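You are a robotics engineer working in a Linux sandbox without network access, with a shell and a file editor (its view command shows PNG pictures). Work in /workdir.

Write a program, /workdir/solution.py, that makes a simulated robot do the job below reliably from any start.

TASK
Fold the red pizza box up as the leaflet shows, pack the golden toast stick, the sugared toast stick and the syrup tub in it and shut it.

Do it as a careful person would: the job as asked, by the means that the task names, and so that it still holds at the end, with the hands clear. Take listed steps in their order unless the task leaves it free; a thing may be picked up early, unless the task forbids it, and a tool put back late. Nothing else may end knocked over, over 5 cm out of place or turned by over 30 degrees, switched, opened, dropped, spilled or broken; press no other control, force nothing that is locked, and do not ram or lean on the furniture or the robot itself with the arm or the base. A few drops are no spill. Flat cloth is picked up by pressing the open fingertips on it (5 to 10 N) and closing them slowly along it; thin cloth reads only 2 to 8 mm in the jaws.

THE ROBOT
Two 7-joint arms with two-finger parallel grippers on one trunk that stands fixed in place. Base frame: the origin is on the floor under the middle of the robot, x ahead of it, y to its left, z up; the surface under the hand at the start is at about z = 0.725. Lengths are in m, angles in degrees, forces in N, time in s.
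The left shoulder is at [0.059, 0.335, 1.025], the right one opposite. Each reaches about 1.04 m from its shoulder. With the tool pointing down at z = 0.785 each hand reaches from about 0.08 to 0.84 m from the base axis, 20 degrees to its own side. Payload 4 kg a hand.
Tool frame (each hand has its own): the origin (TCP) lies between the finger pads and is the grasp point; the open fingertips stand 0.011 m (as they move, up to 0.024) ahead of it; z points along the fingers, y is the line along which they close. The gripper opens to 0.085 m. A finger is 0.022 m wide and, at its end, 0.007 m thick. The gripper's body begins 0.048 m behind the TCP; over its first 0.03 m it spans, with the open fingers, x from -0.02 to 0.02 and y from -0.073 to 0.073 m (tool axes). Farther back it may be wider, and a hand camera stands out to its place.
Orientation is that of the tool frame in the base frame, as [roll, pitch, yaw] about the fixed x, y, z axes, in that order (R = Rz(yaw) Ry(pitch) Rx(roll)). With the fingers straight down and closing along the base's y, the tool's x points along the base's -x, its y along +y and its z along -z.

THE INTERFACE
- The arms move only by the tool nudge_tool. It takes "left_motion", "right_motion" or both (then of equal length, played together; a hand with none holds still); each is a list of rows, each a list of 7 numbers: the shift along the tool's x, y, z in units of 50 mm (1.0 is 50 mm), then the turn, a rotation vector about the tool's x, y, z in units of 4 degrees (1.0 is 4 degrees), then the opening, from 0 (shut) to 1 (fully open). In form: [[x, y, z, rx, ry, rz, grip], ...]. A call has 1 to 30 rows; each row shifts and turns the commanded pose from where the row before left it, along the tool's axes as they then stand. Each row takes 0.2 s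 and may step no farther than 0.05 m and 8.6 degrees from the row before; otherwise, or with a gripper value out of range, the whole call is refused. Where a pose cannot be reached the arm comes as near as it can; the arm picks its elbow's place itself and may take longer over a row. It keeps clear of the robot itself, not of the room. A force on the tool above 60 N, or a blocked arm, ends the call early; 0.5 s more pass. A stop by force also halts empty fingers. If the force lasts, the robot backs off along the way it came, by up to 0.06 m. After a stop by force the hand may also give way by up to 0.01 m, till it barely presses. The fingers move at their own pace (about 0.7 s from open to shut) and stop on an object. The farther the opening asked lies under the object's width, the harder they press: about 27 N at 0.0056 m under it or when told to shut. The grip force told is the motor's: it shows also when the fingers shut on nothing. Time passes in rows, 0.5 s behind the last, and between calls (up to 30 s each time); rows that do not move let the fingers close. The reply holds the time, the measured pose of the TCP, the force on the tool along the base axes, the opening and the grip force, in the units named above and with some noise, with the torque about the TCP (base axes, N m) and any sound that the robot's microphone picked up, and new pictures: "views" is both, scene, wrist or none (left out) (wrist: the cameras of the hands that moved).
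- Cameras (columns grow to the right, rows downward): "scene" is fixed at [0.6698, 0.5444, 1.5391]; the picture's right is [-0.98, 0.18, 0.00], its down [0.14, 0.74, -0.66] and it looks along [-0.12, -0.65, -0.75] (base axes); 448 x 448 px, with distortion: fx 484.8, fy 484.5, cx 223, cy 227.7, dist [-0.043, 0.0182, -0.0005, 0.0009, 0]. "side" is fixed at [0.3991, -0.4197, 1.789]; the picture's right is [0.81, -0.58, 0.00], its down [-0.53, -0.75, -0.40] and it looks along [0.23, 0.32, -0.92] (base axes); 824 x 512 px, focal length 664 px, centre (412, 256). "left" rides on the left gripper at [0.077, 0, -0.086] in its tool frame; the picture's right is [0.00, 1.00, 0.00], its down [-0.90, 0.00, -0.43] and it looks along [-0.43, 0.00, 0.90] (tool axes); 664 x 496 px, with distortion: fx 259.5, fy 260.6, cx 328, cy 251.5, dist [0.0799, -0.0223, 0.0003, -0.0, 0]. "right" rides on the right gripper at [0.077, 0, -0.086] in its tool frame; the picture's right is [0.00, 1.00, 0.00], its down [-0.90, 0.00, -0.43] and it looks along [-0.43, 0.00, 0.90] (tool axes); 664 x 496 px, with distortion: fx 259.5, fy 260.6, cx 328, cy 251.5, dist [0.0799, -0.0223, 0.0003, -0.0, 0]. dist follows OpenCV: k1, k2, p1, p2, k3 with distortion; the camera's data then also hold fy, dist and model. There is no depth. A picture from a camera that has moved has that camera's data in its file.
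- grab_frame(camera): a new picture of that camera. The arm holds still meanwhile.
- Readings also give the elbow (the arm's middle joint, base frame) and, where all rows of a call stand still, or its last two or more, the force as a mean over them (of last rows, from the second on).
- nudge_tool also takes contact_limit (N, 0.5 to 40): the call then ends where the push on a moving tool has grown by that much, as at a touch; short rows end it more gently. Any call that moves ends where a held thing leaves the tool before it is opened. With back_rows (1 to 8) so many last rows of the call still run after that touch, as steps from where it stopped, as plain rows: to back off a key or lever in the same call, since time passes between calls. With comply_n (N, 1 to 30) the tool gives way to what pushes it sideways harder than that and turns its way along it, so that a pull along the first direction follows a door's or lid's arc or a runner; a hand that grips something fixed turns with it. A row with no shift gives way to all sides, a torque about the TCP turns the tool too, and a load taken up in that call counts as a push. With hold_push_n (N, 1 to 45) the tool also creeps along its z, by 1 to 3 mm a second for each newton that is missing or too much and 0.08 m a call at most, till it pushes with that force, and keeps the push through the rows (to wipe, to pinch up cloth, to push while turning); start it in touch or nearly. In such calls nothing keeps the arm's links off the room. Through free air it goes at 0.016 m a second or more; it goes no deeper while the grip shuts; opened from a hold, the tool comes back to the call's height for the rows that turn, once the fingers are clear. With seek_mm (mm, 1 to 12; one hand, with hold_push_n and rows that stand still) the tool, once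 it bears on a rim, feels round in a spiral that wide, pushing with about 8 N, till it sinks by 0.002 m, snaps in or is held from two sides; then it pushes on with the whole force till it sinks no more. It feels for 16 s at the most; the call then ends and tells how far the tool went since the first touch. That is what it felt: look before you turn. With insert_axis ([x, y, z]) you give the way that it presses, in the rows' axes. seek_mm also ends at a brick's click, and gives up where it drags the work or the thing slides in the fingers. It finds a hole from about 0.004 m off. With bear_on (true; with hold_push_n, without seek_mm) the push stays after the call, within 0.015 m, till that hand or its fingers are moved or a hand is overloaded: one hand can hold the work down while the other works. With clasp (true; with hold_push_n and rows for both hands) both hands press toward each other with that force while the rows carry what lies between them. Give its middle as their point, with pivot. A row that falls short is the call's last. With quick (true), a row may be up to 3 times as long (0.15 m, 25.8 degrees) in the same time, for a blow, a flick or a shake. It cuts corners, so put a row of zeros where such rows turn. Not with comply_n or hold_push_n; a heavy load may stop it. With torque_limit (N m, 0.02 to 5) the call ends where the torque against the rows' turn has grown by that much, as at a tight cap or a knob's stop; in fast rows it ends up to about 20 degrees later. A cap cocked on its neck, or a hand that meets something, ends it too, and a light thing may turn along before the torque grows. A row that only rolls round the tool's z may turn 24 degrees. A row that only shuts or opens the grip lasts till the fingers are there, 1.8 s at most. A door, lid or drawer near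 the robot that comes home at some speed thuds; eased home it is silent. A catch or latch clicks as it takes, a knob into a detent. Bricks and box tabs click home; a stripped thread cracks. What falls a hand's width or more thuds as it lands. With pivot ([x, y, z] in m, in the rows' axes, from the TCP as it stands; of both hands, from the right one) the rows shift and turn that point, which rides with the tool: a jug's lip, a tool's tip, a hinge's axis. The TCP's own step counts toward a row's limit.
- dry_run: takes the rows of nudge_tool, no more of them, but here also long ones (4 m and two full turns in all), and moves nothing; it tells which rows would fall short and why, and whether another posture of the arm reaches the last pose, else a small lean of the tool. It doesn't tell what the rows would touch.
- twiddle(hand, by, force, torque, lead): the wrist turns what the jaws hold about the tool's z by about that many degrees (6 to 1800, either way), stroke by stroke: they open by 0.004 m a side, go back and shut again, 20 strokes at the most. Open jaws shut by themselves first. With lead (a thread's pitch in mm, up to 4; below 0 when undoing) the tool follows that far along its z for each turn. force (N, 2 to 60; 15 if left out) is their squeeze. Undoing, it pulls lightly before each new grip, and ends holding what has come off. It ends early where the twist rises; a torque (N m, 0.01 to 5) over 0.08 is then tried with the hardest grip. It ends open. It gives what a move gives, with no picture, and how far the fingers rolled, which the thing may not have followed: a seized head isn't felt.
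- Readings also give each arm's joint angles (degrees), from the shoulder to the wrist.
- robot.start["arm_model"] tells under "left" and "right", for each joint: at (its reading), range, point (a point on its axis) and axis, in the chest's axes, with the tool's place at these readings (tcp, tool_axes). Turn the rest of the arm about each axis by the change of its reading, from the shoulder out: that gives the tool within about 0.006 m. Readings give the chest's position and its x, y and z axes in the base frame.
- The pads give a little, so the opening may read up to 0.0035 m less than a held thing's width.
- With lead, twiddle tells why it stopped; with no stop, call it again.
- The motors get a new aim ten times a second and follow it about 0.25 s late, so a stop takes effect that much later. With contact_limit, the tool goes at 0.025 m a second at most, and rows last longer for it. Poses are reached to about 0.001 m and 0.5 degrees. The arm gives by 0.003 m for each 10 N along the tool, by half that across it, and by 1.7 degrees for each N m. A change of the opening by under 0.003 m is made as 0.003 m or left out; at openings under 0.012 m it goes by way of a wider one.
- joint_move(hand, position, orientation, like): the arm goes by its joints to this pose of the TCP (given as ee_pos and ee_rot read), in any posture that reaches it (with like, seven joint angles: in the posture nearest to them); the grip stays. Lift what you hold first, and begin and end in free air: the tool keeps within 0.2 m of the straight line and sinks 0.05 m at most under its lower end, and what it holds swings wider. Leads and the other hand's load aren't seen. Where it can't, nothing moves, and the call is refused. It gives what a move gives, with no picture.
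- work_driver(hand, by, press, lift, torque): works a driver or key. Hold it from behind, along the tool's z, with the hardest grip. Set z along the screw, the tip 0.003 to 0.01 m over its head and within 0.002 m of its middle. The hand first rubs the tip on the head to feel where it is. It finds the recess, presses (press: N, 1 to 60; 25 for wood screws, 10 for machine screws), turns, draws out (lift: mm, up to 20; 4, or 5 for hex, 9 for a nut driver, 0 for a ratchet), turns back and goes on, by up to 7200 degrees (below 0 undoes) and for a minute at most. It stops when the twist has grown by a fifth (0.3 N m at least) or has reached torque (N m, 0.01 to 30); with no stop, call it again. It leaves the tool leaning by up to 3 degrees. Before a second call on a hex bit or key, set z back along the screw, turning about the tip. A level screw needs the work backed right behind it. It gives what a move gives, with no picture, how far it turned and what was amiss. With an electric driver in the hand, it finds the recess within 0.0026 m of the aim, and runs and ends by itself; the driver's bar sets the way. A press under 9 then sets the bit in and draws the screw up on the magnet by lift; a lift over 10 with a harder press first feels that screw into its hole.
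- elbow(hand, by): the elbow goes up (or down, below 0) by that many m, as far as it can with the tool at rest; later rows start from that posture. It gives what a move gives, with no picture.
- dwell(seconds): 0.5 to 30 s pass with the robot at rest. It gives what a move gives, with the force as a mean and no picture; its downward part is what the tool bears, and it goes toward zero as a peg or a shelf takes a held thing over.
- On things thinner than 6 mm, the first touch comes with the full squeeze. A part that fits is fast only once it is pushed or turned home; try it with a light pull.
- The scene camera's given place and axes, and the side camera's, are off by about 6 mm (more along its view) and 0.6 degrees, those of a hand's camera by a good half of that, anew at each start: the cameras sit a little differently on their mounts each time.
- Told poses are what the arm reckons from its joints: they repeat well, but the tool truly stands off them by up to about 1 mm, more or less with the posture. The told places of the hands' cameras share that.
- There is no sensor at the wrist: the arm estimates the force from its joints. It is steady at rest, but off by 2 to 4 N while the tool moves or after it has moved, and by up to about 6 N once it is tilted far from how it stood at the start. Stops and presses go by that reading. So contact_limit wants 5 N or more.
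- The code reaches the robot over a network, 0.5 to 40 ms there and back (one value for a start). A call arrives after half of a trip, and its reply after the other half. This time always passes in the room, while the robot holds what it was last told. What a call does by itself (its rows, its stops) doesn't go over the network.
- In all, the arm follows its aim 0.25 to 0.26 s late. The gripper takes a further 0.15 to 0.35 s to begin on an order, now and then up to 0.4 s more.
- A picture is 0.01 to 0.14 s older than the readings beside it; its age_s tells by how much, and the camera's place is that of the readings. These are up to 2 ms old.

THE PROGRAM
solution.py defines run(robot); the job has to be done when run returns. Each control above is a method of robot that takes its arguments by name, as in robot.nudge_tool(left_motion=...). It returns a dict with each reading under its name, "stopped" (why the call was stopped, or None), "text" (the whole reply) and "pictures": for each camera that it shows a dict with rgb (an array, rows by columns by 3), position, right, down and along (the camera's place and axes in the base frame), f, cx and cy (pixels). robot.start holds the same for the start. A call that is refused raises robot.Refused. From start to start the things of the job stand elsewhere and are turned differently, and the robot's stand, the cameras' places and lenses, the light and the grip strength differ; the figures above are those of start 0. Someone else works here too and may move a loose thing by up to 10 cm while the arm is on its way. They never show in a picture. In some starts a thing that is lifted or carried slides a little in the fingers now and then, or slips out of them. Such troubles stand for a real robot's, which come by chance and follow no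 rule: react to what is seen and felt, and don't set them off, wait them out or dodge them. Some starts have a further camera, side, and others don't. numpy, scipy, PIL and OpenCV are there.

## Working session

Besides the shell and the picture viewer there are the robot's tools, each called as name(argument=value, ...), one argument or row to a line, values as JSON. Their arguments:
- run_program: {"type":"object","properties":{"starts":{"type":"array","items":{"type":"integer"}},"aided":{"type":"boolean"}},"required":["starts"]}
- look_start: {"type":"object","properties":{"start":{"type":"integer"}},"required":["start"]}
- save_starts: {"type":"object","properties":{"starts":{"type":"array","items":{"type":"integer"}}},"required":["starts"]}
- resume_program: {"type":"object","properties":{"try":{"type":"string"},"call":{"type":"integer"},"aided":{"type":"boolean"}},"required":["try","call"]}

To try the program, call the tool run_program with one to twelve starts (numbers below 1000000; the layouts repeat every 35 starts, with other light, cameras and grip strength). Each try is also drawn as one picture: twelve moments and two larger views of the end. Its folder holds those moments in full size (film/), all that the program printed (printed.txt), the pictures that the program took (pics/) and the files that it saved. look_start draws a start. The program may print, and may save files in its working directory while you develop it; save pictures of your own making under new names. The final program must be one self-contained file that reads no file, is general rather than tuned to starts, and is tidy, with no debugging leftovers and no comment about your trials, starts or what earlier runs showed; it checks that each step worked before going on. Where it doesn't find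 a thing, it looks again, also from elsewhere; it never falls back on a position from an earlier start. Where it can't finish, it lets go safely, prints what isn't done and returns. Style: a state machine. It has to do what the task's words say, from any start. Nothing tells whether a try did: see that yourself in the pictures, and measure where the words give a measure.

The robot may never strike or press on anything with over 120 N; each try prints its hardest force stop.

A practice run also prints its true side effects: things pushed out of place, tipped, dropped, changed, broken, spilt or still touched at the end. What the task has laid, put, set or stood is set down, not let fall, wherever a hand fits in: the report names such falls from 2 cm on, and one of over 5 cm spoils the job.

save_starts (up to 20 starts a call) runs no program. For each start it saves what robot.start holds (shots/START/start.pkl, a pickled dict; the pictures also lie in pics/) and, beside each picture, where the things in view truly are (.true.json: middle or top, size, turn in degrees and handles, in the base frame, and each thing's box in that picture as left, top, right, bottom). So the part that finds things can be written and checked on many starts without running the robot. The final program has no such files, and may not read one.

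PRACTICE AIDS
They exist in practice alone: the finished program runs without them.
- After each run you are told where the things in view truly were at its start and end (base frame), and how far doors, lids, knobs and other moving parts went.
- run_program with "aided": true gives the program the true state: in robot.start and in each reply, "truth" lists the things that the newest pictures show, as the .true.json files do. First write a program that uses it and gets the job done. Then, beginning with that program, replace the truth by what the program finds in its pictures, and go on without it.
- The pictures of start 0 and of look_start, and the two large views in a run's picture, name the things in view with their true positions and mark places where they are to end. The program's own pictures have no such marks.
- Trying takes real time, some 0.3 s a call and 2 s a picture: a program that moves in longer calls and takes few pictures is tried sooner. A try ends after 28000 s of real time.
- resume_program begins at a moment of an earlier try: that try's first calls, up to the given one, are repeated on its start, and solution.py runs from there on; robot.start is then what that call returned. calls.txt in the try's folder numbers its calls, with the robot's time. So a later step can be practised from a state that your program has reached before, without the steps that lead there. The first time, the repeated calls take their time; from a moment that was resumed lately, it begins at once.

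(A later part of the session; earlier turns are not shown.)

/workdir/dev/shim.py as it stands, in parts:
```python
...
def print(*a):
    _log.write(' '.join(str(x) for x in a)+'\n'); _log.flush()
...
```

```bash
cd /workdir; cat src/a_geom.py; cat src/b_card.py
```

```text
"""Fold the red pizza box, pack two toast sticks and a syrup tub in it, and shut it.

Lengths are in mm and angles in degrees. The box's own frame has its origin on the table under the middle
of the base, y toward the lid and z up. Card springs back, so free-standing panels are creased well past
square. One hand pins the card while the other folds; the hand cameras check every step.
"""
import re
from collections import Counter
from itertools import product

import cv2
import numpy as np
from scipy.spatial.transform import Rotation

HANDS = ('left', 'right')
OTHER = {'left': 'right', 'right': 'left'}
TABLE = 725.0


class Snag(Exception):
    """A step went amiss and is to be begun anew."""


class Trouble(Exception):
    """The job cannot be carried through."""


# ---------------------------------------------------------------- geometry

def sind(a):
    return np.sin(np.radians(a))


def cosd(a):
    return np.cos(np.radians(a))


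def wrap(a, middle=0):
    return (a - middle + 180) % 360 - 180 + middle


def heading(a):
    return np.array([cosd(a), sind(a), 0.0])


def bearing(v):
    return np.degrees(np.arctan2(v[1], v[0]))


def turn(rotvec):
    return Rotation.from_rotvec(np.array(rotvec, float), degrees=True).as_matrix()


def tip_ahead(width):
    """How far the fingertips stand ahead of the TCP at this opening."""
    return np.sqrt(57 ** 2 - (width / 2 - 6) ** 2) - 32.8


class Pose:
    """A hand's TCP, the bearing of its camera side, its lean from the vertical (a rotation vector) and its opening."""

    def __init__(self, p, bearing, lean, width):
        self.p, self.lean = np.array(p, float), np.array(lean, float)
        self.bearing, self.width = float(bearing), float(width)
        self.R = turn(self.lean) @ turn((0, 0, self.bearing)) @ np.diag([1.0, -1.0, -1.0])

    @classmethod
    def from_axes(cls, p, R, width):
        axis = np.cross(R[:, 2], (0, 0, 1))
        size = np.linalg.norm(axis)
        lean = axis / max(size, 1e-9) * np.degrees(np.arctan2(size, -R[2, 2]))
        return cls(p, bearing(turn(-lean) @ R[:, 0]), lean, width)

    def toward(self, other, t):
        return Pose(self.p + (other.p - self.p) * t, self.bearing + (other.bearing - self.bearing) * t,
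                    self.lean + (other.lean - self.lean) * t, other.width)

    def but(self, shift=(0, 0, 0), width=None):
        return Pose(self.p + shift, self.bearing, self.lean, self.width if width is None else width)

    def above(self, height):
        """This pose, lifted if need be till the fingertips are `height` over the table."""
        return self.but((0, 0, max(0, TABLE + height - self.tip()[2])))

    def tip(self, at=(0, 0)):
        return self.p + self.R @ (at[0], at[1], tip_ahead(self.width))


class Frame:
    """A frame that lies on the table."""

    def __init__(self, x, y, yaw):
        self.origin, self.yaw, self.R = np.array([x, y, TABLE]), yaw, turn((0, 0, yaw))

    def out(self, p):
        return self.origin + np.asarray(p, float) @ self.R.T

    def into(self, p):
        return (np.asarray(p, float) - self.origin) @ self.R

    def sub(self, x, y, yaw):
        return Frame(*self.out((x, y, 0))[:2], self.yaw + yaw)

    def pose(self, tip, camera, lean=0, toward=0, width=0, at=(0, 0)):
        """The pose that puts the fingertips (the point `at` in their plane) on `tip`."""
        pose = Pose((0, 0, 0), camera + self.yaw, lean * heading(toward + self.yaw + 90), width)
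        return pose.but(self.out(tip) - pose.tip(at))


ROOM = Frame(0, 0, 0)


# ---------------------------------------------------------------- pictures

class View:
    """One picture and its camera. `mount` corrects the told place and axes, in the camera's own axes."""

    def __init__(self, name, picture, mount=np.zeros(6)):
        self.name, self.mount = name, mount
        self.rgb = np.asarray(picture['rgb'], np.float32)
        self.told_place = np.array(picture['position']) * 1000
        self.told_axes = Rotation.from_matrix([picture[k] for k in ('right', 'down', 'along')]).as_matrix()
        self.focal = np.array([picture['f'], picture.get('fy', picture['f'])])
        self.centre = np.array([picture['cx'], picture['cy']])
        self.dist = picture.get('dist', np.zeros(5))
        r, g, b = cv2.split(cv2.GaussianBlur(self.rgb, (0, 0), 0.7))
        self.redness = (r + np.minimum(b, g + 12)) / 2 - g
        self.red_share = self.redness / (r + 8)
        self.dull = np.float32(r - b < 0.22 * np.percentile(r - b, 80))  # the gripper, the floor, the slate
        self.red = (1 - self.dull) * np.clip((self.red_share - 0.13) / 0.08, -1, 1)

    def against_wood(self):
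        """Each pixel's warmth, yellowness and lightness, as logarithms, relative to those of the table's wood."""
        logs = np.log(cv2.GaussianBlur(self.rgb, (0, 0), 0.8) + 8)
        tones = np.dstack([logs[..., 0] - logs[..., 2], logs[..., 1] - logs[..., 2], logs.mean(-1)])
        pixels = self.project(table_grid((600, 0), 280, 8, TABLE))
        table = self.sample(tones, pixels)
        wood = self.shows(pixels) & (table[..., 0] > 0.25) & (self.sample(self.red, pixels) < -0.4)
        return tones - np.median(table[wood], 0) if wood.any() else tones

    def camera(self):
        return self.told_place + self.mount[:3] @ self.told_axes, turn(self.mount[3:]) @ self.told_axes

    def project(self, points):
        place, axes = self.camera()
        c = (points - place) @ axes.T
        x, y = np.moveaxis(c[..., :2] / np.maximum(c[..., 2:], 1), -1, 0)
        k1, k2, p1, p2, k3 = self.dist
        rr = np.minimum(x * x + y * y, 2.6)
        k = 1 + rr * (k1 + rr * (k2 + rr * k3))
        bent = np.stack([x * k + 2 * p1 * x * y + p2 * (rr + 2 * x * x),
                         y * k + 2 * p2 * x * y + p1 * (rr + 2 * y * y)], -1)
        return bent * self.focal + self.centre

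    def shows(self, pixels, border=3):
        return ((pixels >= border) & (pixels < np.array(self.rgb.shape[1::-1]) - border)).all(-1)

    @staticmethod
    def sample(image, pixels):
        return cv2.remap(image, np.clip(pixels, -9, 9999).astype(np.float32), None, cv2.INTER_LINEAR)


def table_grid(centre, half, cell, z):
    """Points of a square, level grid; rows run along y and columns along x."""
    steps = np.arange(-round(half / cell), round(half / cell) + 1) * cell
    x, y = np.meshgrid(centre[0] + steps, centre[1] + steps)
    return np.dstack([x, y, np.full_like(x, z, float)])


def spun(image, angle):
    """A grid image turned about its middle, from x toward y."""
    middle = (image.shape[0] - 1) / 2
    return cv2.warpAffine(image, cv2.getRotationMatrix2D((middle, middle), -float(angle), 1), image.shape[:2])


def best_match(evidence, template, angles):
    """The highest correlation of the turned template with the evidence: (score, row, column, angle)."""
    found = []
    for angle in angles:
        score = cv2.filter2D(evidence, -1, spun(template, angle), borderType=cv2.BORDER_CONSTANT)
        row, column = np.unravel_index(score.argmax(), score.shape)
        found.append((score[row, column], row, column, angle))
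    return max(found)


# ---------------------------------------------------------------- the card

CARD = 3.0
SIDES = {-1: 'left', 1: 'right'}
ENDS = {-1: 'front', 1: 'back'}


class Panel:
    """A convex piece of the flat blank. Its outline begins with the two ends of its crease."""

    def __init__(self, parent, outline):
        self.parent = parent
        corners = np.c_[np.array(outline, float), np.zeros(len(outline))]
        runs = np.roll(corners, -1, 0) - corners
        lengths = np.linalg.norm(runs, axis=1)
        normals = np.cross(runs / lengths[:, None], (0, 0, 1))
        normals *= np.sign((corners[0] - corners.mean(0)) @ normals[0])
        self.hinge, self.axis = corners[0] + (0, 0, CARD / 2), np.cross((0, 0, 1), normals[0])
        self.planes = np.r_[[(0, 0, 1), (0, 0, -1)], normals]
        self.offsets = np.r_[CARD, 0, (corners * normals).sum(1)]
        self.red_planes = np.arange(len(self.planes)) < (3 if parent else 99)
        self.edges = np.concatenate([np.full(max(1, int(n / 5)), i) for i, n in enumerate(lengths)])
        shares = np.concatenate([(np.arange(n) + 1) / (n + 1) for n in np.bincount(self.edges)])
        self.rim = corners[self.edges] + shares[:, None] * runs[self.edges]
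        self.rim_normals = normals[self.edges]


def cut_blank():
    def strip(parent, y0, x0, y1, x1):
        return Panel(parent, [(-x0, y0), (x0, y0), (x1, y1), (-x1, y1)])

    panels = {'base': strip(None, -81.5, 76.5, 81.5, 76.5),
              'front wall': strip('base', -81.5, 78.5, -133, 78.5),
              'wall top': strip('front wall', -133, 73.5, -140, 73.5),
              'inner wall': strip('wall top', -140, 73.5, -188, 71.5),
              'back wall': strip('base', 81.5, 77, 133, 77),
              'lid': strip('back wall', 133, 71.5, 286, 71.5),
              'flap': strip('lid', 286, 67, 328, 56)}
    side = np.array([(76.5, -78.5), (76.5, 78.5), (127.5, 78.5), (127.5, -78.5)])
    ear = np.array([(79.5, 78.5), (125.7, 78.5), (125.7, 117), (116.3, 137.2), (79.5, 137.2)])
    wing = np.array([(71.5, 139), (71.5, 279), (115, 263), (115, 187), (106, 169), (96, 154.4), (85, 144)])
    tab = np.array([(25, -188), (59, -188), (57, -191), (27, -191)])
    for s, name in SIDES.items():
        panels[f'{name} tab'] = Panel('inner wall', tab * (s, 1))
        panels[f'{name} side'] = Panel('base', side * (s, 1))
        panels[f'{name} wing'] = Panel('lid', wing * (s, 1))
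        for t, end in ENDS.items():
            panels[f'{name} {end} ear'] = Panel(f'{name} side', ear * (s, t))
    for panel in panels.values():
        if panel.parent:
            child = panel.hinge - (0, 0, CARD / 2)
            parent = panels[panel.parent]
            parent.red_planes |= np.abs(parent.planes @ child - parent.offsets) < 0.1
    return panels


PANELS = cut_blank()


class Card:
    """The box as it is believed to be: `state` holds its x, y and yaw and the fold of each panel."""

    def __init__(self, x, y, yaw):
        self.state = {'x': x, 'y': y, 'yaw': yaw, **dict.fromkeys(PANELS, 0.0)}

    @property
    def frame(self):
        return Frame(self.state['x'], self.state['y'], self.state['yaw'])

    def put(self, frame):
        self.state.update(x=frame.origin[0], y=frame.origin[1], yaw=frame.yaw)

    def placed(self):
        """Each panel's turn and shift, from the flat blank to the room."""
        frame = self.frame
        places = {None: (frame.R, frame.origin)}
        for name, panel in PANELS.items():
            R, shift = places[panel.parent]
            fold = turn(panel.axis * self.state[name])
            places[name] = R @ fold, shift + R @ (panel.hinge - fold @ panel.hinge)
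        return places

    def cast(self, eye, targets):
        """For the rays from the eye through the targets (depth 1): the depth of the first hit, and whether it is red."""
        depth, red = np.full(len(targets), np.inf), np.zeros(len(targets), bool)
        places = self.placed()
        for name, panel in PANELS.items():
            R, shift = places[name]
            rate = (targets - eye) @ R @ panel.planes.T
            t = (panel.offsets - panel.planes @ ((eye - shift) @ R)) / np.where(rate == 0, 1e-9, rate)
            entries = np.where(rate < 0, t, -np.inf)
            enter = entries.max(1)
            hit = (enter < np.where(rate >= 0, t, np.inf).min(1)) & (enter < depth)
            depth[hit], red[hit] = enter[hit], panel.red_planes[entries.argmax(1)[hit]]
        return depth, red

    def borders(self, view):
        """The points at which this view should show a red face end: panel names, places on the blank, normals."""
        eye, places = view.camera()[0], self.placed()
        names, flat, points, normals = [], [], [], []
        for name, panel in PANELS.items():
            R, shift = places[name]
            near = CARD * (((eye - shift) @ R)[2] > CARD / 2)
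            creased = panel.red_planes[2 + panel.edges]
            rim = np.r_[panel.rim + (0, 0, near), panel.rim[creased] + (0, 0, CARD - near)]
            rays = rim @ R.T + shift - eye
            outward = np.r_[panel.rim_normals, panel.rim_normals[creased]] @ R.T
            across = np.cross(rays, np.cross(outward, R[:, 2]))
            across *= np.sign((across * outward).sum(1, keepdims=True))
            across /= np.linalg.norm(across, axis=1, keepdims=True) + 1e-9
            names += [name] * len(rim)
            flat.append(rim), points.append(rays + eye), normals.append(across)
        names, flat, points, normals = np.array(names), np.vstack(flat), np.vstack(points), np.vstack(normals)
        pixel = np.linalg.norm(points - eye, axis=1, keepdims=True) / view.focal[0]
        depth, red = self.cast(eye, np.vstack([points + k * pixel * normals for k in (-0.3, -2.5, 0.7, 2.2)]))
        depth, red = depth.reshape(4, -1), red.reshape(4, -1)
        keep = red[0] & red[1] & ~red[2] & ~red[3] & (depth[0] > 0.985) & view.shows(view.project(points))
        return names[keep], flat[keep], normals[keep]

    def locate(self, names, flat):
        points, places = np.zeros_like(flat), self.placed()
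        for name in set(names):
            points[names == name] = flat[names == name] @ places[name][0].T + places[name][1]
        return points

    def observe(self, view, reach):
        """Seek each border within `reach` pixels of where it should be."""
        names, flat, normals = self.borders(view)
        if not len(names):
            return None
        points = self.locate(names, flat)
        pixels = view.project(points)
        along = view.project(points + np.cross(points - view.camera()[0], normals) / 300) - pixels
        across = along[:, ::-1] * (1, -1) / np.linalg.norm(along, axis=1, keepdims=True)
        across *= np.sign((across * (view.project(points + normals) - pixels)).sum(1, keepdims=True))
        steps = np.arange(-reach - 3, reach + 3.1, 0.5)
        lines = pixels[:, None] + steps[None, :, None] * across[:, None]
        redness, share = view.sample(view.redness, lines), view.sample(view.red_share, lines)
        inner, outer = slice(0, -12), slice(12, None)
        fall = np.maximum(redness[:, 4:-8] - redness[:, 8:-4], 0)
        real = (share[:, inner] > 0.15) & (redness[:, 9:-3] < 0.62 * redness[:, inner]) & view.shows(lines[:, outer], 0)
        offsets = steps[6:-6]
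        best = (fall * real * np.exp(-(offsets / (reach + 1)) ** 2)).argmax(1)
        near = np.abs(offsets - offsets[best][:, None]) <= 1.01
        weight = near * fall ** 2 + 1e-9
        offset = (weight * offsets).sum(1) / weight.sum(1)
        hidden = view.sample(view.dull, lines[:, [len(steps) // 2 - 5, len(steps) // 2 + 6]]).max(1) > 0.5
        return {'names': names, 'flat': flat, 'across': across, 'seen': pixels + offset[:, None] * across,
                'found': real[np.arange(len(best)), best], 'offset': offset, 'hidden': hidden}

    def fit(self, views, folds=(), mounts=(), reaches=(20, 12, 7, 4, 3, 2), without=()):
        """Fit the box's place, the named folds and the given camera mounts to the red borders in the views."""
        slots = [(self.state, key, 30) for key in ('x', 'y', 'yaw')] + [(self.state, name, 5) for name in folds]
        slots += [(mount, i, spread) for mount in mounts for i, spread in enumerate((4, 4, 8, 0.4, 0.4, 0.4))]
        prior = np.array([store[key] if store is self.state else 0 for store, key, _ in slots])
        stiffness = 1 / np.array([spread for _, _, spread in slots]) ** 2
        for reach in reaches:
            sightings = [(view, seen) for view in views if (seen := self.observe(view, reach))]
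            if not sightings:
                return
            for _, seen in sightings:
                seen['found'] &= ~np.isin(seen['names'], without)

            def misses():
                return np.concatenate([((s['seen'] - view.project(self.locate(s['names'], s['flat']))) * s['across'])
                                       .sum(1)[s['found']] for view, s in sightings])

            miss, slopes = misses(), []
            for store, key, _ in slots:
                store[key] += 0.05
                slopes.append((miss - misses()) / 0.05)
                store[key] -= 0.05
            slopes, step = np.array(slopes).T, np.zeros(len(slots))
            pull = stiffness * (prior - [store[key] for store, key, _ in slots])
            for scale in (0.6, 0.4, 0.25, 0.25):
                weighted = slopes.T / (1 + ((miss - slopes @ step) / (scale * reach)) ** 2) ** 2
                step = np.linalg.solve(weighted @ slopes + np.diag(stiffness), weighted @ miss + pull)
            for (store, key, _), change in zip(slots, step):
                store[key] += change

    def agreement(self, view, reach=2):
        """How many borders the view bears out, and how many it belies."""
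        seen = self.observe(view, reach)
        return (seen['found'].sum(), (~seen['found'] & ~seen['hidden']).sum()) if seen else (0, 0)

    def merit(self, view):
        """How well the box accounts for the view, by its borders and by the red that it covers."""
        covered = np.zeros(view.red.shape, np.uint8)
        for name, (R, shift) in list(self.placed().items())[1:]:
            outline = view.project((PANELS[name].rim + (0, 0, CARD / 2)) @ R.T + shift)
            cv2.fillPoly(covered, [np.int32(16 * outline)], 1, shift=4)
        found, missed = self.agreement(view, 3)
        return found - missed + view.red[covered > 0].sum() / 30

    def measure(self, view, folds):
        """Fit the box to one view, trying each of the named folds at every angle. Tell whether the fit is sound."""
        moving = list(folds)
        for name, panel in PANELS.items():
            moving += [name] * (panel.parent in moving)
        self.fit([view], without=moving)
        for _ in range(3):
            for name in folds:
                merits = {self.state[name]: self.merit(view) + 5}
                for angle in range(-23 if 'ear' in name else 1, 125, 4):
                    self.state[name] = angle
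                    merits[angle] = self.merit(view)
                self.state[name] = max(merits, key=merits.get)
            bent = [name for name in PANELS if name in moving or abs(self.state[name]) > 5 or 'ear' in name]
            self.fit([view], bent, reaches=(9, 6, 4, 3, 2))
            found, missed = self.agreement(view)
            if found > 8 * missed:
                break
        return found > 40 and found > 2.5 * missed

    def search(self, views, centre, half, turns):
        """Match the box's outline, as folded, anywhere near `centre` and at any of these yaws."""
        cell, frame = 5, self.frame
        grid = table_grid(centre, half + 340, cell, TABLE + CARD)
        evidence = np.zeros(grid.shape[:2], np.float32)
        for view in views:
            pixels = view.project(grid)
            evidence += view.shows(pixels) * view.sample(view.red, pixels)
        own = frame.out(table_grid((0, 0), 360, cell, CARD))
        red = np.isfinite(self.cast(views[0].camera()[0], own.reshape(-1, 3))[0]).reshape(own.shape[:2]).astype(np.float32)
        template = 2 * red - cv2.dilate(red, np.ones((11, 11)))
        score, row, column, yaw = best_match(evidence, template, turns)
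        self.state.update(x=grid[row, column, 0], y=grid[row, column, 1], yaw=float(yaw))
        return score / red.sum()
```

```bash
cd /workdir; cat dev/build.py; cat dev/shim.py; cat dev/x_drop.py; cat dev/s; cat dev/show.py; ls runs | tail -20; ls dev
```

```text
#!/usr/bin/env python3
"""build.py final | build.py [stop=state] [resume=run:call]"""
import sys,glob
o=dict(a.split('=') for a in sys.argv[1:] if '=' in a)
src=''.join(open(f).read() for f in sorted(glob.glob('/workdir/src/*.py')))
if 'final' not in sys.argv:
    blob,n=None,0
    if 'resume' in o:
        r,n=o['resume'].split(':'); n=int(n); blob=open(glob.glob(f'/workdir/runs/{r}*/job_{n:03d}.pkl')[0],'rb').read()
    src+=open('/workdir/dev/shim.py').read()+f"\nSTOP_AT={o.get('stop')!r}\nRESUME_N={n}\nRESUME={blob!r}\n"
if 'extra' in o: src+=open(o['extra']).read()
compile(src,'s','exec'); open('/workdir/solution.py','w').write(src)


# ======================= dev shim (not part of the final program)
import builtins, pickle, itertools, traceback, time, os
from scipy.spatial import cKDTree
np.set_printoptions(precision=1, suppress=True, linewidth=200)
_log = open('log.txt', 'w')
def print(*a):
    _log.write(' '.join(str(x) for x in a)+'\n'); _log.flush()
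def _boxes(w):
    g=w/85; t=tip_ahead(w); w=w/2; k=63+10*g
    B=[(-11,11,w,w+7,t-12,t),(-11,11,w,w+14,t-40,t-12),(-19,19,w+3,w+24,t-55,t-36),(-19,19,10,(w+24+k)/2,-45,t-50),(-19,19,10,k,-72,-42)]
    B+= [(a,b,-d,-c,e,f) for a,b,c,d,e,f in B]
    B+=[(-20,20,-38,38,-80,-48),(-40,40,-40,40,-260,-80),(-50,50,-50,50,-350,-260),(-60,-35,-23,23,-125,-85),(60,100,-20,20,-118,-82),(35,85,-46,46,-165,-128)]
    return B
_C={}
def _cl(w):
    w=round(w/8.5)*8.5
    if w not in _C:
        P=[]
        for a,b,c,d,e,f in _boxes(w):
            G=np.array(list(itertools.product(*[np.linspace(u,v,max(2,int((v-u)/8)+2)) for u,v in((a,b),(c,d),(e,f))])))
            G=G[(G[:,0]==a)|(G[:,0]==b)|(G[:,1]==c)|(G[:,1]==d)|(G[:,2]==e)|(G[:,2]==f)]
            if (a,b,c,d) in((-40,40,-40,40),(-50,50,-50,50)): G[:,:2]*=(b/np.maximum(np.hypot(G[:,0],G[:,1]),b))[:,None]
            P.append(G)
        P=np.vstack(P); _C[w]=(P,cKDTree(P))
    return _C[w]
def _gap(a,b):
    if np.linalg.norm(a.p-b.p)>300: return 99,None,None
    A,T=_cl(a.width); B,_=_cl(b.width)
    d,i=T.query((B@b.R.T+b.p-a.p)@a.R,distance_upper_bound=30); j=d.argmin()
    return (round(d[j]),A[i[j]].round(),B[j].round()) if np.isfinite(d[j]) else (30,None,None)
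_AB={'front wall':'FW','wall top':'WT','inner wall':'IW','back wall':'BW','lid':'L','flap':'LF','left side':'LS','right side':'RS','left wing':'LW','right wing':'RW','left front ear':'LFE','right front ear':'RFE','left back ear':'LBE','right back ear':'RBE'}
class _Proxy:
    def __init__(s, r, n0=0): s.r=r; s.start=r.start; s.Refused=r.Refused; s.n=n0; s.T={}; s.job=None; s.note(r.start)
    def note(s, res):
        s.fresh={}
        for t in res.get('truth') or []:
            n=t['name'].replace('red pizza box','').strip().replace('lid wing','wing').replace('lid flap','flap') or 'box'; s.T[n]=s.fresh[n]=t
    def __getattr__(s, name):
        def call(**kw):
            res=getattr(s.r,name)(**kw); s.n+=1; s.note(res); s.last=res
            extra=[l for l in res['text'].split('\n') if l and not l.startswith(('t:','left_','right_','chest','left joints','right joints','hardest','stops so'))]
            if extra and name!='grab_frame': print('   !!',s.n,extra)
            return res
        return call
    def tline(s, only=None):
        T=s.fresh; out=[]
        if 'box' in T: t=T['box']; out.append('%.0f %.0f %.0f'%(t['centre'][0]*1000,t['centre'][1]*1000,t['yaw']%360)+(' tilt %s'%t['tilt'] if t['tilt'] else ''))
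        return ' '.join(out+[f"{a}={T[n]['now']:.0f}" for n,a in _AB.items() if n in T and 'now' in T[n] and abs(T[n]['now'])>0.6])
_rows=Arms.rows_through
def _rows2(self,*a):
    path=_rows(self,*a); n=min(30,len(path)-1)
    g=min((_gap(*path[i]) for i in sorted({*range(1,n+1,3),n})),key=lambda v:v[0])
    if g[0]<11: print('   GAP',self.robot.n+1,*g)
    self._path=path[:n+1]
    return path
Arms.rows_through=_rows2
_go=Arms.go
def _go2(self,left=(),right=(),**kw):
    import sys
    fr=sys._getframe(1); names=[]
    while fr and len(names)<2:
        if fr.f_code.co_name not in('move','_go2','_view2'): names.append(fr.f_code.co_name)
        fr=fr.f_back
    try: _go(self,left,right,**kw)
    finally:
        P=self.robot; F=P.job.card.frame; o=[]
        for h,w in zip(HANDS,(left,right)):
            if len(w):
                m=self.measured(h); q=np.round(self.reading[h+'_joint angles']).astype(int); ez=self.reading[h+'_elbow'][2]
                o.append(f"{h[0]} {F.into(m.tip()).round(0)} e{((m.p-self.aim[h].p)@F.R).round(0)} F{(self.force(h)@F.R).round(0)} w{self.opening(h):.0f}/{self.squeeze(h):.0f}"+(f' ELBOW {ez} {q}' if ez<1.12 else f' Q {q}' if abs(q[6])>165 or abs(q[5])>108 or abs(q[4])>160 else ''))
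        def chain(h,pose):
            w=pose.p-309*pose.R[:,2]; e=1000*np.array(self.reading[h+'_elbow'])
            return np.linspace(e,w,16),np.linspace(w,pose.p-100*pose.R[:,2],11)
        (fl,hl),(fr_,hr)=chain('left',self.measured('left')),chain('right',self.measured('right'))
        dist=lambda A,B: np.linalg.norm(A[:,None]-B[None],axis=2).min()
        d=min(dist(fl,fr_),dist(fl,hr),dist(hl,fr_))
        if d<160: print(f'   ARM {P.n} {d:.0f}',[round(x) for x in (dist(fl,fr_),dist(fl,hr),dist(hl,fr_))],fl[0],fl[-1],fr_[0],fr_[-1])
        if names[0]!='view': print(f" [{P.n}] {self.reading['t']:.0f}s {'<'.join(names)}",' | '.join(o).replace('. ',' ').replace('.]',']'),'||',P.tline())
Arms.go=_go2
_view=Arms.view
def _view2(self,camera):
    v=_view(self,camera); P=self.robot
    v.tag=P.n
    pickle.dump((dict(P.job.card.state),P.fresh,{k:m.copy() for k,m in self.mounts.items()}),open(f'view_{P.n:03d}_{camera}.pkl','wb'))
    return v
Arms.view=_view2
_measure=Card.measure
def _measure2(self,view,folds):
    t0=time.process_time(); ok=_measure(self,view,folds); T=_P.fresh; s=self.state; e=''
    if 'box' in T:
        t=T['box']; e='err %.1f %.1f %.1f'%(s['x']-t['centre'][0]*1000,s['y']-t['centre'][1]*1000,wrap(s['yaw']-t['yaw']))
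    print(f"  SEE {view.tag} {view.name} {'ok' if ok else 'BAD'} {tuple(map(int,self.agreement(view)))} at {s['x']:.0f} {s['y']:.0f} {s['yaw']%360:.1f}",e,' '.join(f"{_AB[n]}={s[n]:.0f}"+(f"({T[n]['now']:.0f})" if n in T else '') for n in folds),'%.1fs'%(time.process_time()-t0))
    return ok
Card.measure=_measure2
_fit=Card.fit
def _fit2(self,views,*a,**k):
    _fit(self,views,*a,**k)
    if k.get('mounts'): print('  CAL',[tuple(map(int,self.agreement(v))) for v in views],[m.round(1).tolist() for m in k['mounts']])
Card.fit=_fit2
_find=Food.find
def _find2(self,view,area,halves,least):
    ok=_find(self,view,area,halves,least); t=_P.fresh.get(self.name); e=''
    if ok and t: e='err %.1f %.1f %.1f z %.0f'%(*(self.frame.origin[:2]-np.array(t['centre'][:2])*1000),wrap(2*(self.frame.yaw-t['yaw']))/2,t['centre'][2]*1000-725)
    print(f"  FOOD {view.tag} {self.name} {halves} {ok} c={self.contrast:.2f} floor {self.floor}",self.frame.origin[:2] if ok else '',e)
    return ok
Food.find=_find2
def _run_states(self):
    while self.state:
        name=self.state.__name__
        print(f'== {name} @ {_P.n} t={self.arms.reading["t"]:.0f}')
        fr=lambda f: f and (*f.origin[:2],f.yaw)
        pickle.dump(dict(state=name,card=dict(self.card.state),slate=fr(self.slate),work=fr(self.work_place),turn=self.turning_place,attempts=dict(self.attempts),mounts=self.arms.mounts,clicks=self.arms.clicks,
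            aim={h:(p.p,p.bearing,p.lean,p.width) for h,p in self.arms.aim.items()},food=[(fr(f.frame),f.floor,f.packed) for f in self.food],model=_P.start['arm_model']),open(f'job_{_P.n:03d}.pkl','wb'))
        if name==STOP_AT: return
        one=self.state
        def once():
            self.next=one(); return None
        once.__name__=name
        self.next=None; self.state=once; depth=sum(self.attempts.values())
        try: self.state=one; self.state=one()
        except Snag as snag:
            print(f'SNAG {name}: {snag}'); self.attempt('getting past snags',12); self.let_go()
Job.run=_run_states
def run(robot):
    global _P
    _P=_Proxy(robot, RESUME_N)
    try:
        d=pickle.loads(RESUME) if RESUME else None
        if d: _P.start=dict(robot.start,arm_model=d['model'])
        job=_P.job=Job(_P)
        if d:
            fr=lambda t: t and Frame(*t)
            job.state=getattr(job,d['state']); job.card.state.update(d['card']); job.slate=fr(d['slate']); job.work_place=fr(d['work']); job.attempts.update(d['attempts']); job.turning_place=d['turn']
            job.arms.mounts=d['mounts']; job.arms.clicks=d['clicks']; job.arms.aim={h:Pose(*a) for h,a in d['aim'].items()}
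            for f,(a,b,c) in zip(job.food,d['food']): f.frame,f.floor,f.packed=fr(a),b,c
        try: job.run(); print('DONE' if not job.state else 'STOPPED AT', job.state and job.state.__name__)
        except (Trouble, robot.Refused) as t:
            print('TROUBLE',t); job.let_go(); print(job.undone())
    except Exception: print(traceback.format_exc())
    builtins.print(open('log.txt').read().strip().split('\n')[-1])

# forced drops: name -> list of box-frame y at which the fingers open on the way in
_lay=Job.lay
def _lay2(self,food):
    if DROPS.get(food.name.split()[0]):
        y,z=DROPS[food.name.split()[0]].pop(0); arms=self.arms; w=arms.aim['left'].width
        over=lambda y,z,w: self.card.frame.pose((food.berth,y,z),180 if food.round else 90,width=w)
        arms.move('left',[self.grasp(food,k,w) for k in (10,40)],step=20)
        arms.move('left',[over(-150,48,w)]+[over(min(y,-140),z,w),over(y,z,w)],step=30)
        arms.move('left',[over(y,z,w+14)]*4); print('DROPPED',food.name,y,z)
        self.held=None; food.frame=Frame(*arms.measured('left').p[:2],0); raise Snag('forced')
    _lay(self,food)
Job.lay=_lay2
#!/usr/bin/env python3
"""summary of runs: states, and anything odd"""
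import sys,glob,re
for pat in sys.argv[1:]:
  for d in sorted(glob.glob(f'/workdir/runs/{pat}*')):
    print('---',d.split('/')[-1]); line=''
    for l in open(d+'/log.txt'):
        l=re.sub(' +',' ',l.strip()).split('; the commanded')[0]; odd=False
        m=re.match(r'== (\w+) @ (\d+)',l)
        if m: line+=f' {m.group(1).split("_")[-1][:5]}@{m.group(2)}'; continue
        if l.startswith('['):
            F=[float(x) for f in re.findall(r'F\[([^\]]*)\]',l) for x in f.split()]
            odd='ELBOW' in l or ' Q [' in l or max(map(abs,F),default=0)>46 or re.search(r'tilt ([3-9]|\d\d)',l)
        elif l.startswith('SEE'):
            e=re.search(r'err (\S+) (\S+) (\S+)',l); f,mi=map(int,re.search(r'\((\d+), (\d+)\)',l).groups())
            odd='BAD' in l or mi>f/3 or (e and 'sides' in line+seen_ and (max(abs(float(e.group(1))),abs(float(e.group(2))))>4.5 or abs(float(e.group(3)))>1.5)) or any(abs(int(a)-int(b))>12 for a,b in re.findall(r'=(-?\d+)\((-?\d+)\)',l))
        elif l.startswith('FOOD'):
            e=re.search(r'err (\S+) (\S+)',l); odd='False' in l or (e and max(abs(float(e.group(1))),abs(float(e.group(2))))>4.5)
        else: odd=not ('click, click' in l or ('left the tool' in l and l.startswith('!!')))
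        seen_=globals().get('seen_','') if 'surve' not in line else ''
        if odd:
            if line: print(line); seen_+=line; line=''
            print('    ',l[:210])
exec(open('/workdir/dev/off.py').read())
ims=[]
for a in sys.argv[1:]:
    if ':' in a: run,a=a.split(':')
    v,c,t,T=load(run,int(a)); t.fit([v],reaches=(4,3,2)); print(a,t.agreement(v)); im=draw(t,v); cv2.putText(im,a,(10,40),0,1.3,(255,255,255),3); ims.append(im)
tile(ims,2 if len(ims)<5 else 3,900 if len(ims)<5 else 640)
046_start5
047_start20
047_start23
047_start25
047_start3
048_start25
049_start2
049_start20
049_start22
049_start31
049_start4
049_start6
050_start2
050_start22
050_start31
050_start6
050_start7
050_start8
051_start2
052_start7
b
build.py
cam.py
clear.py
e1.py
e10.py
e11.py
e12.py
e13.py
e2.py
e3.py
e4.py
e5.py
e6.py
e7.py
e8.py
e9.py
errs.py
fitk.py
ftest.py
gap.py
hand.py
kin.py
l
lib0.py
lib1.py
lib2.py
log.sh
mk.sh
mtest.py
off.py
ops.py
r
s
sheet.py
shim.py
show.py
sub.py
topdown.py
x_drop.py
x_slide.py
```

```bash
cd /workdir; python3 dev/build.py final; wc -l solution.py
```

```text
1201 solution.py
```

run_program(
  starts=[2,9],
  aided=false,
)

```text
start 2: the program ran to its end; ended at 743 s after 378 calls; force stops 0; side effects: none; picture: runs/053_start2/film.png
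truly, at the start (base frame, m): red pizza box middle [0.667, -0.121, 0.726], turned 147.0 degrees; golden toast stick middle [0.572, 0.108, 0.743], turned -68.0 degrees; red pizza box inside top [0.666, -0.123, 0.728], turned 147.0 degrees; sugared toast stick middle [0.629, 0.127, 0.743], turned -77.0 degrees; syrup tub middle [0.691, 0.147, 0.747], turned -72.0 degrees; purple straw middle [0.62, 0.3, 0.8], turned 0.0 degrees; yellow straw middle [0.67, 0.3, 0.8], turned 0.0 degrees; red pizza box right back ear middle [0.523, -0.156, 0.726], turned to 0.0 degrees (shut 90.0, open 0.0); red pizza box back wall middle [0.609, -0.212, 0.726], turned to -0.0 degrees (shut 90.0, open 0.0); red pizza box right lid wing middle [0.474, -0.251, 0.726], turned to 0.0 degrees (shut 90.0, open 0.0); red pizza box right side middle [0.581, -0.066, 0.726], turned to -0.0 degrees (shut 90.0, open 0.0); green straw middle [0.72, 0.3, 0.8], turned 0.0 degrees; red pizza box lid middle [0.553, -0.297, 0.726], turned to 0.0 degrees (shut 90.0, open 0.0); purple straw cap middle [0.605, 0.37, 0.735], turned -90.0 degrees; straw holder middle [0.67, 0.3, 0.741], turned 0.0 degrees; serving slate middle [0.634, 0.128, 0.729], turned -72.0 degrees
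truly, at the end (base frame, m): red pizza box middle [0.512, -0.085, 0.726], turned 178.0 degrees; golden toast stick middle [0.561, -0.088, 0.738], turned -94.0 degrees; red pizza box inside top [0.512, -0.086, 0.728], turned 178.0 degrees; sugared toast stick middle [0.516, -0.083, 0.738], turned -93.0 degrees; syrup tub middle [0.473, -0.086, 0.742], turned 15.0 degrees; red pizza box lid middle [0.511, -0.091, 0.778], turned to 92.0 degrees (shut 90.0, open 0.0); red pizza box right lid wing middle [0.442, -0.086, 0.758], turned to 95.7 degrees (shut 90.0, open 0.0); red pizza box wall top middle [0.514, -0.006, 0.778], turned to 88.3 degrees (shut 90.0, open 0.0); red pizza box right side middle [0.435, -0.082, 0.752], turned to 89.2 degrees (shut 90.0, open 0.0); red pizza box right back ear middle [0.461, -0.161, 0.752], turned to 89.5 degrees (shut 90.0, open 0.0); red pizza box lid flap middle [0.514, -0.014, 0.757], turned to 87.7 degrees (shut 90.0, open 0.0); red pizza box right front ear middle [0.467, -0.005, 0.752], turned to 89.6 degrees (shut 90.0, open 0.0); red pizza box back wall middle [0.509, -0.167, 0.752], turned to 88.0 degrees (shut 90.0, open 0.0); red pizza box inner wall middle [0.514, -0.01, 0.753], turned to 90.9 degrees (shut 90.0, open 0.0); red pizza box front wall middle [0.514, -0.003, 0.752], turned to 89.4 degrees (shut 90.0, open 0.0); red pizza box left lid wing middle [0.583, -0.091, 0.758], turned to 91.3 degrees (shut 90.0, open 0.0)
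truly, parts that move: red pizza box right back ear turns from 90 (shut) to 0 (open) degrees: 0 at the start, -20.5 to 160.1 on the way, 89.5 at the end; red pizza box back wall turns from 90 (shut) to 0 (open) degrees: -0 at the start, -1.2 to 90.6 on the way, 88 at the end; red pizza box right lid wing turns from 90 (shut) to 0 (open) degrees: 0 at the start, 0 to 163.9 on the way, 95.7 at the end; red pizza box right side turns from 90 (shut) to 0 (open) degrees: -0 at the start, -0 to 143.6 on the way, 89.2 at the end; red pizza box lid turns from 90 (shut) to 0 (open) degrees: 0 at the start, -0.5 to 92 on the way, 92 at the end; red pizza box lid flap turns from 90 (shut) to 0 (open) degrees: 0 at the start, 0 to 104 on the way, 87.7 at the end; red pizza box left back ear turns from 90 (shut) to 0 (open) degrees: 0 at the start, -16.5 to 148.5 on the way, 89.5 at the end; red pizza box left side turns from 90 (shut) to 0 (open) degrees: -0 at the start, -0 to 142.2 on the way, 89.4 at the end
The box is folded, packed and shut.

start 9: the program ran to its end; ended at 749 s after 380 calls; force stops 0; side effects: none; picture: runs/053_start9/film.png
truly, at the start (base frame, m): red pizza box middle [0.613, -0.119, 0.726], turned -157.0 degrees; golden toast stick middle [0.742, 0.112, 0.743], turned 75.0 degrees; red pizza box inside top [0.614, -0.12, 0.728], turned -157.0 degrees; sugared toast stick middle [0.685, 0.132, 0.743], turned 66.0 degrees; syrup tub middle [0.624, 0.154, 0.747], turned 71.0 degrees; red pizza box right back ear middle [0.561, -0.257, 0.726], turned to 0.0 degrees (shut 90.0, open 0.0); red pizza box right side middle [0.519, -0.158, 0.726], turned to -0.0 degrees (shut 90.0, open 0.0); red pizza box back wall middle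 [0.655, -0.217, 0.726], turned to -0.0 degrees (shut 90.0, open 0.0); red pizza box right lid wing middle [0.611, -0.35, 0.726], turned to 0.0 degrees (shut 90.0, open 0.0); red pizza box lid middle [0.694, -0.311, 0.726], turned to 0.0 degrees (shut 90.0, open 0.0); red pizza box right front ear middle [0.477, -0.059, 0.726], turned to -0.0 degrees (shut 90.0, open 0.0); red pizza box left back ear middle [0.749, -0.177, 0.726], turned to 0.0 degrees (shut 90.0, open 0.0); red pizza box front wall middle [0.571, -0.02, 0.726], turned to -0.0 degrees (shut 90.0, open 0.0); red pizza box left side middle [0.707, -0.079, 0.726], turned to -0.0 degrees (shut 90.0, open 0.0); red pizza box left lid wing middle [0.78, -0.279, 0.726], turned to 0.0 degrees (shut 90.0, open 0.0); red pizza box wall top middle [0.56, 0.007, 0.726], turned to -0.0 degrees (shut 90.0, open 0.0)
truly, at the end (base frame, m): red pizza box middle [0.514, -0.067, 0.726], turned 179.0 degrees; golden toast stick middle [0.562, -0.069, 0.738], turned 88.0 degrees; red pizza box inside top [0.514, -0.069, 0.728], turned 179.0 degrees; sugared toast stick middle [0.519, -0.065, 0.738], turned 89.0 degrees; syrup tub middle [0.475, -0.066, 0.742], turned 160.0 degrees; red pizza box lid middle [0.514, -0.073, 0.777], turned to 91.8 degrees (shut 90.0, open 0.0); red pizza box right lid wing middle [0.445, -0.068, 0.757], turned to 97.3 degrees (shut 90.0, open 0.0); red pizza box wall top middle [0.516, 0.012, 0.778], turned to 89.3 degrees (shut 90.0, open 0.0); red pizza box right side middle [0.437, -0.065, 0.752], turned to 89.3 degrees (shut 90.0, open 0.0); red pizza box right back ear middle [0.464, -0.144, 0.752], turned to 89.5 degrees (shut 90.0, open 0.0); red pizza box lid flap middle [0.516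, 0.004, 0.756], turned to 88.0 degrees (shut 90.0, open 0.0); red pizza box back wall middle [0.512, -0.149, 0.752], turned to 88.5 degrees (shut 90.0, open 0.0); red pizza box right front ear middle [0.469, 0.013, 0.752], turned to 89.6 degrees (shut 90.0, open 0.0); red pizza box inner wall middle [0.516, 0.008, 0.752], turned to 89.9 degrees (shut 90.0, open 0.0); red pizza box front wall middle [0.516, 0.015, 0.752], turned to 89.4 degrees (shut 90.0, open 0.0); red pizza box left lid wing middle [0.586, -0.072, 0.757], turned to 91.3 degrees (shut 90.0, open 0.0)
truly, parts that move: red pizza box right back ear turns from 90 (shut) to 0 (open) degrees: 0 at the start, -24.9 to 161.4 on the way, 89.5 at the end; red pizza box right side turns from 90 (shut) to 0 (open) degrees: -0 at the start, -0 to 145.2 on the way, 89.3 at the end; red pizza box back wall turns from 90 (shut) to 0 (open) degrees: -0 at the start, -1.4 to 90.6 on the way, 88.5 at the end; red pizza box right lid wing turns from 90 (shut) to 0 (open) degrees: 0 at the start, 0 to 166.4 on the way, 97.3 at the end; red pizza box lid turns from 90 (shut) to 0 (open) degrees: 0 at the start, -1 to 91.8 on the way, 91.8 at the end; red pizza box right front ear turns from 90 (shut) to 0 (open) degrees: -0 at the start, -24.9 to 154.1 on the way, 89.6 at the end; red pizza box left back ear turns from 90 (shut) to 0 (open) degrees: 0 at the start, -13.2 to 150.4 on the way, 89.5 at the end; red pizza box front wall turns from 90 (shut) to 0 (open) degrees: -0 at the start, -0 to 90.6 on the way, 89.4 at the end
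The box is folded, packed and shut.
```

View /workdir/runs/053_start9/film.png

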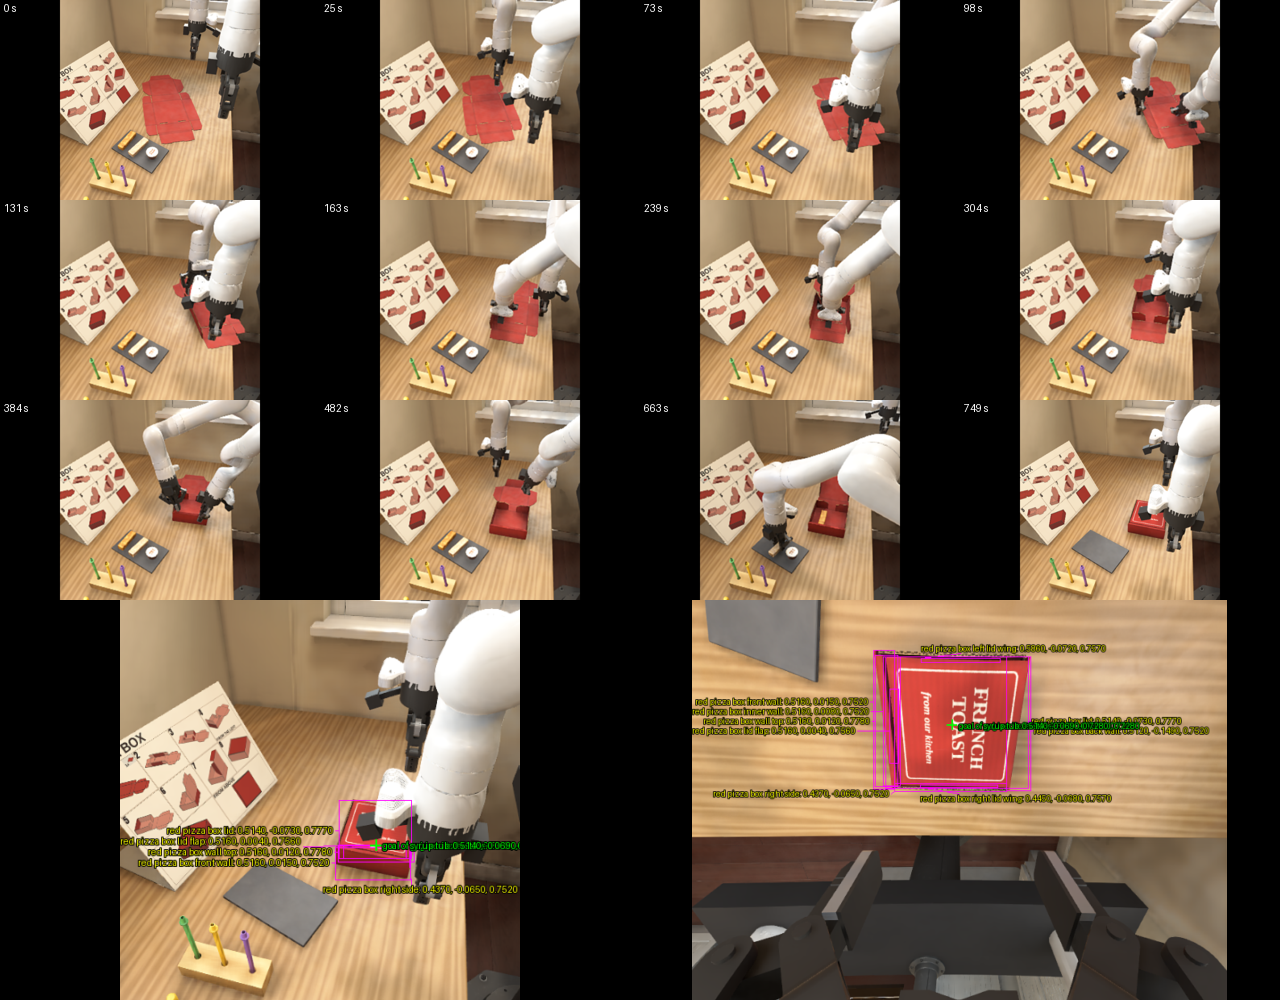

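```bash
cd /workdir; cp solution.py tmp/good_053.py; ls runs/053_start9 runs/053_start9/film; ls start0/pics; cat runs/053_start9/printed.txt
```

```text
runs/053_start9:
calls.txt
film
film.png
pics
printed.txt
solution.py

runs/053_start9/film:
00_0s.png
01_25s.png
02_73s.png
03_98s.png
04_131s.png
05_163s.png
06_239s.png
07_304s.png
08_384s.png
09_482s.png
10_663s.png
11_749s.png
000_left.json
000_left.png
000_right.json
000_right.png
000_scene.json
000_scene.png
000_side.json
000_side.png
The box is folded, packed and shut.
```

```bash
cd /workdir; ls tmp | head -80; ls pics | head; ls runs/053_start9/pics | head -5
```

```text
a.jpg
a.png
col.py
good_053.py
log.txt
o.txt
side0.jpg
side1.jpg
side2.jpg
st.py
t.py
x.py
000_left.json
000_left.png
000_right.json
000_right.png
000_scene.json
```

```bash
cd /workdir; ls shots | head -50 | tr '\n' ' '; ls shots/0 shots/0/pics; python3 - <<'E'
from PIL import Image
import glob
im=Image.open('start0/pics/000_side.png'); print(im.size)
im=Image.open('runs/053_start9/film/00_0s.png'); print(im.size)
E
```

```text
0 1 10 11 12 13 14 15 16 17 18 19 2 20 21 22 23 24 25 26 27 28 29 3 30 31 32 33 34 4 5 6 7 8 9 shots/0:
pics
start.pkl

shots/0/pics:
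000_left.json
000_left.png
000_left.true.json
000_right.json
000_right.png
000_right.true.json
000_scene.json
000_scene.png
000_scene.true.json
000_side.json
000_side.png
000_side.true.json
(824, 512)
(640, 400)
```

View /workdir/start0/pics/000_side.png

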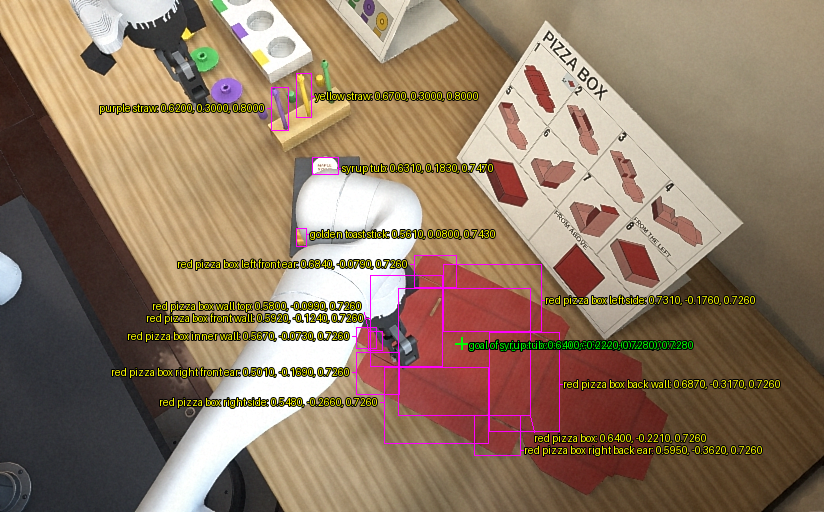

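```bash
cd /workdir; ls runs | head -8; ls runs/001*/pics | grep png; ls runs/001*; ls runs/002*/pics | grep png | head -20
```

```text
003_start0
004_start0
005_start24
006_start24
007_start24
008_start24
009_start24
010_start24ls: cannot access 'runs/001*/pics': No such file or directory
ls: cannot access 'runs/001*': No such file or directory
ls: cannot access 'runs/002*/pics': No such file or directory
```

```bash
cd /workdir; ls runs/003*/pics | grep png; ls runs/003*; ls runs/004*/pics | grep png | head -20; ls pics
```

```text
000_left.png
000_right.png
000_scene.png
000_side.png
003_right.png
005_right.png
008_right.png
010_right.png
014_right.png
016_right.png
018_right.png
blank0.pkl
blank1.pkl
blank2.pkl
blank3.pkl
calls.txt
film
film.png
leaf0.pkl
leaf1.pkl
leaf2.pkl
pics
printed.txt
solution.py
000_left.png
000_right.png
000_scene.png
000_side.png
002_right.png
004_right.png
006_right.png
009_right.png
011_right.png
015_right.png
017_right.png
019_right.png
021_right.png
023_right.png
026_right.png
```

```bash
cd /workdir; python3 - <<'E'
from PIL import Image
ims=[Image.open(f'runs/003_start0/pics/{n}_right.png').convert('RGB') for n in ('014','016','018')]
W=Image.new('RGB',(1992,1488))
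for i,im in enumerate(ims): W.paste(im.resize((996,744),Image.LANCZOS),((i%2)*996,(i//2)*744))
W.save('tmp/a.jpg',quality=88)
E
```

```text
(no output)
```

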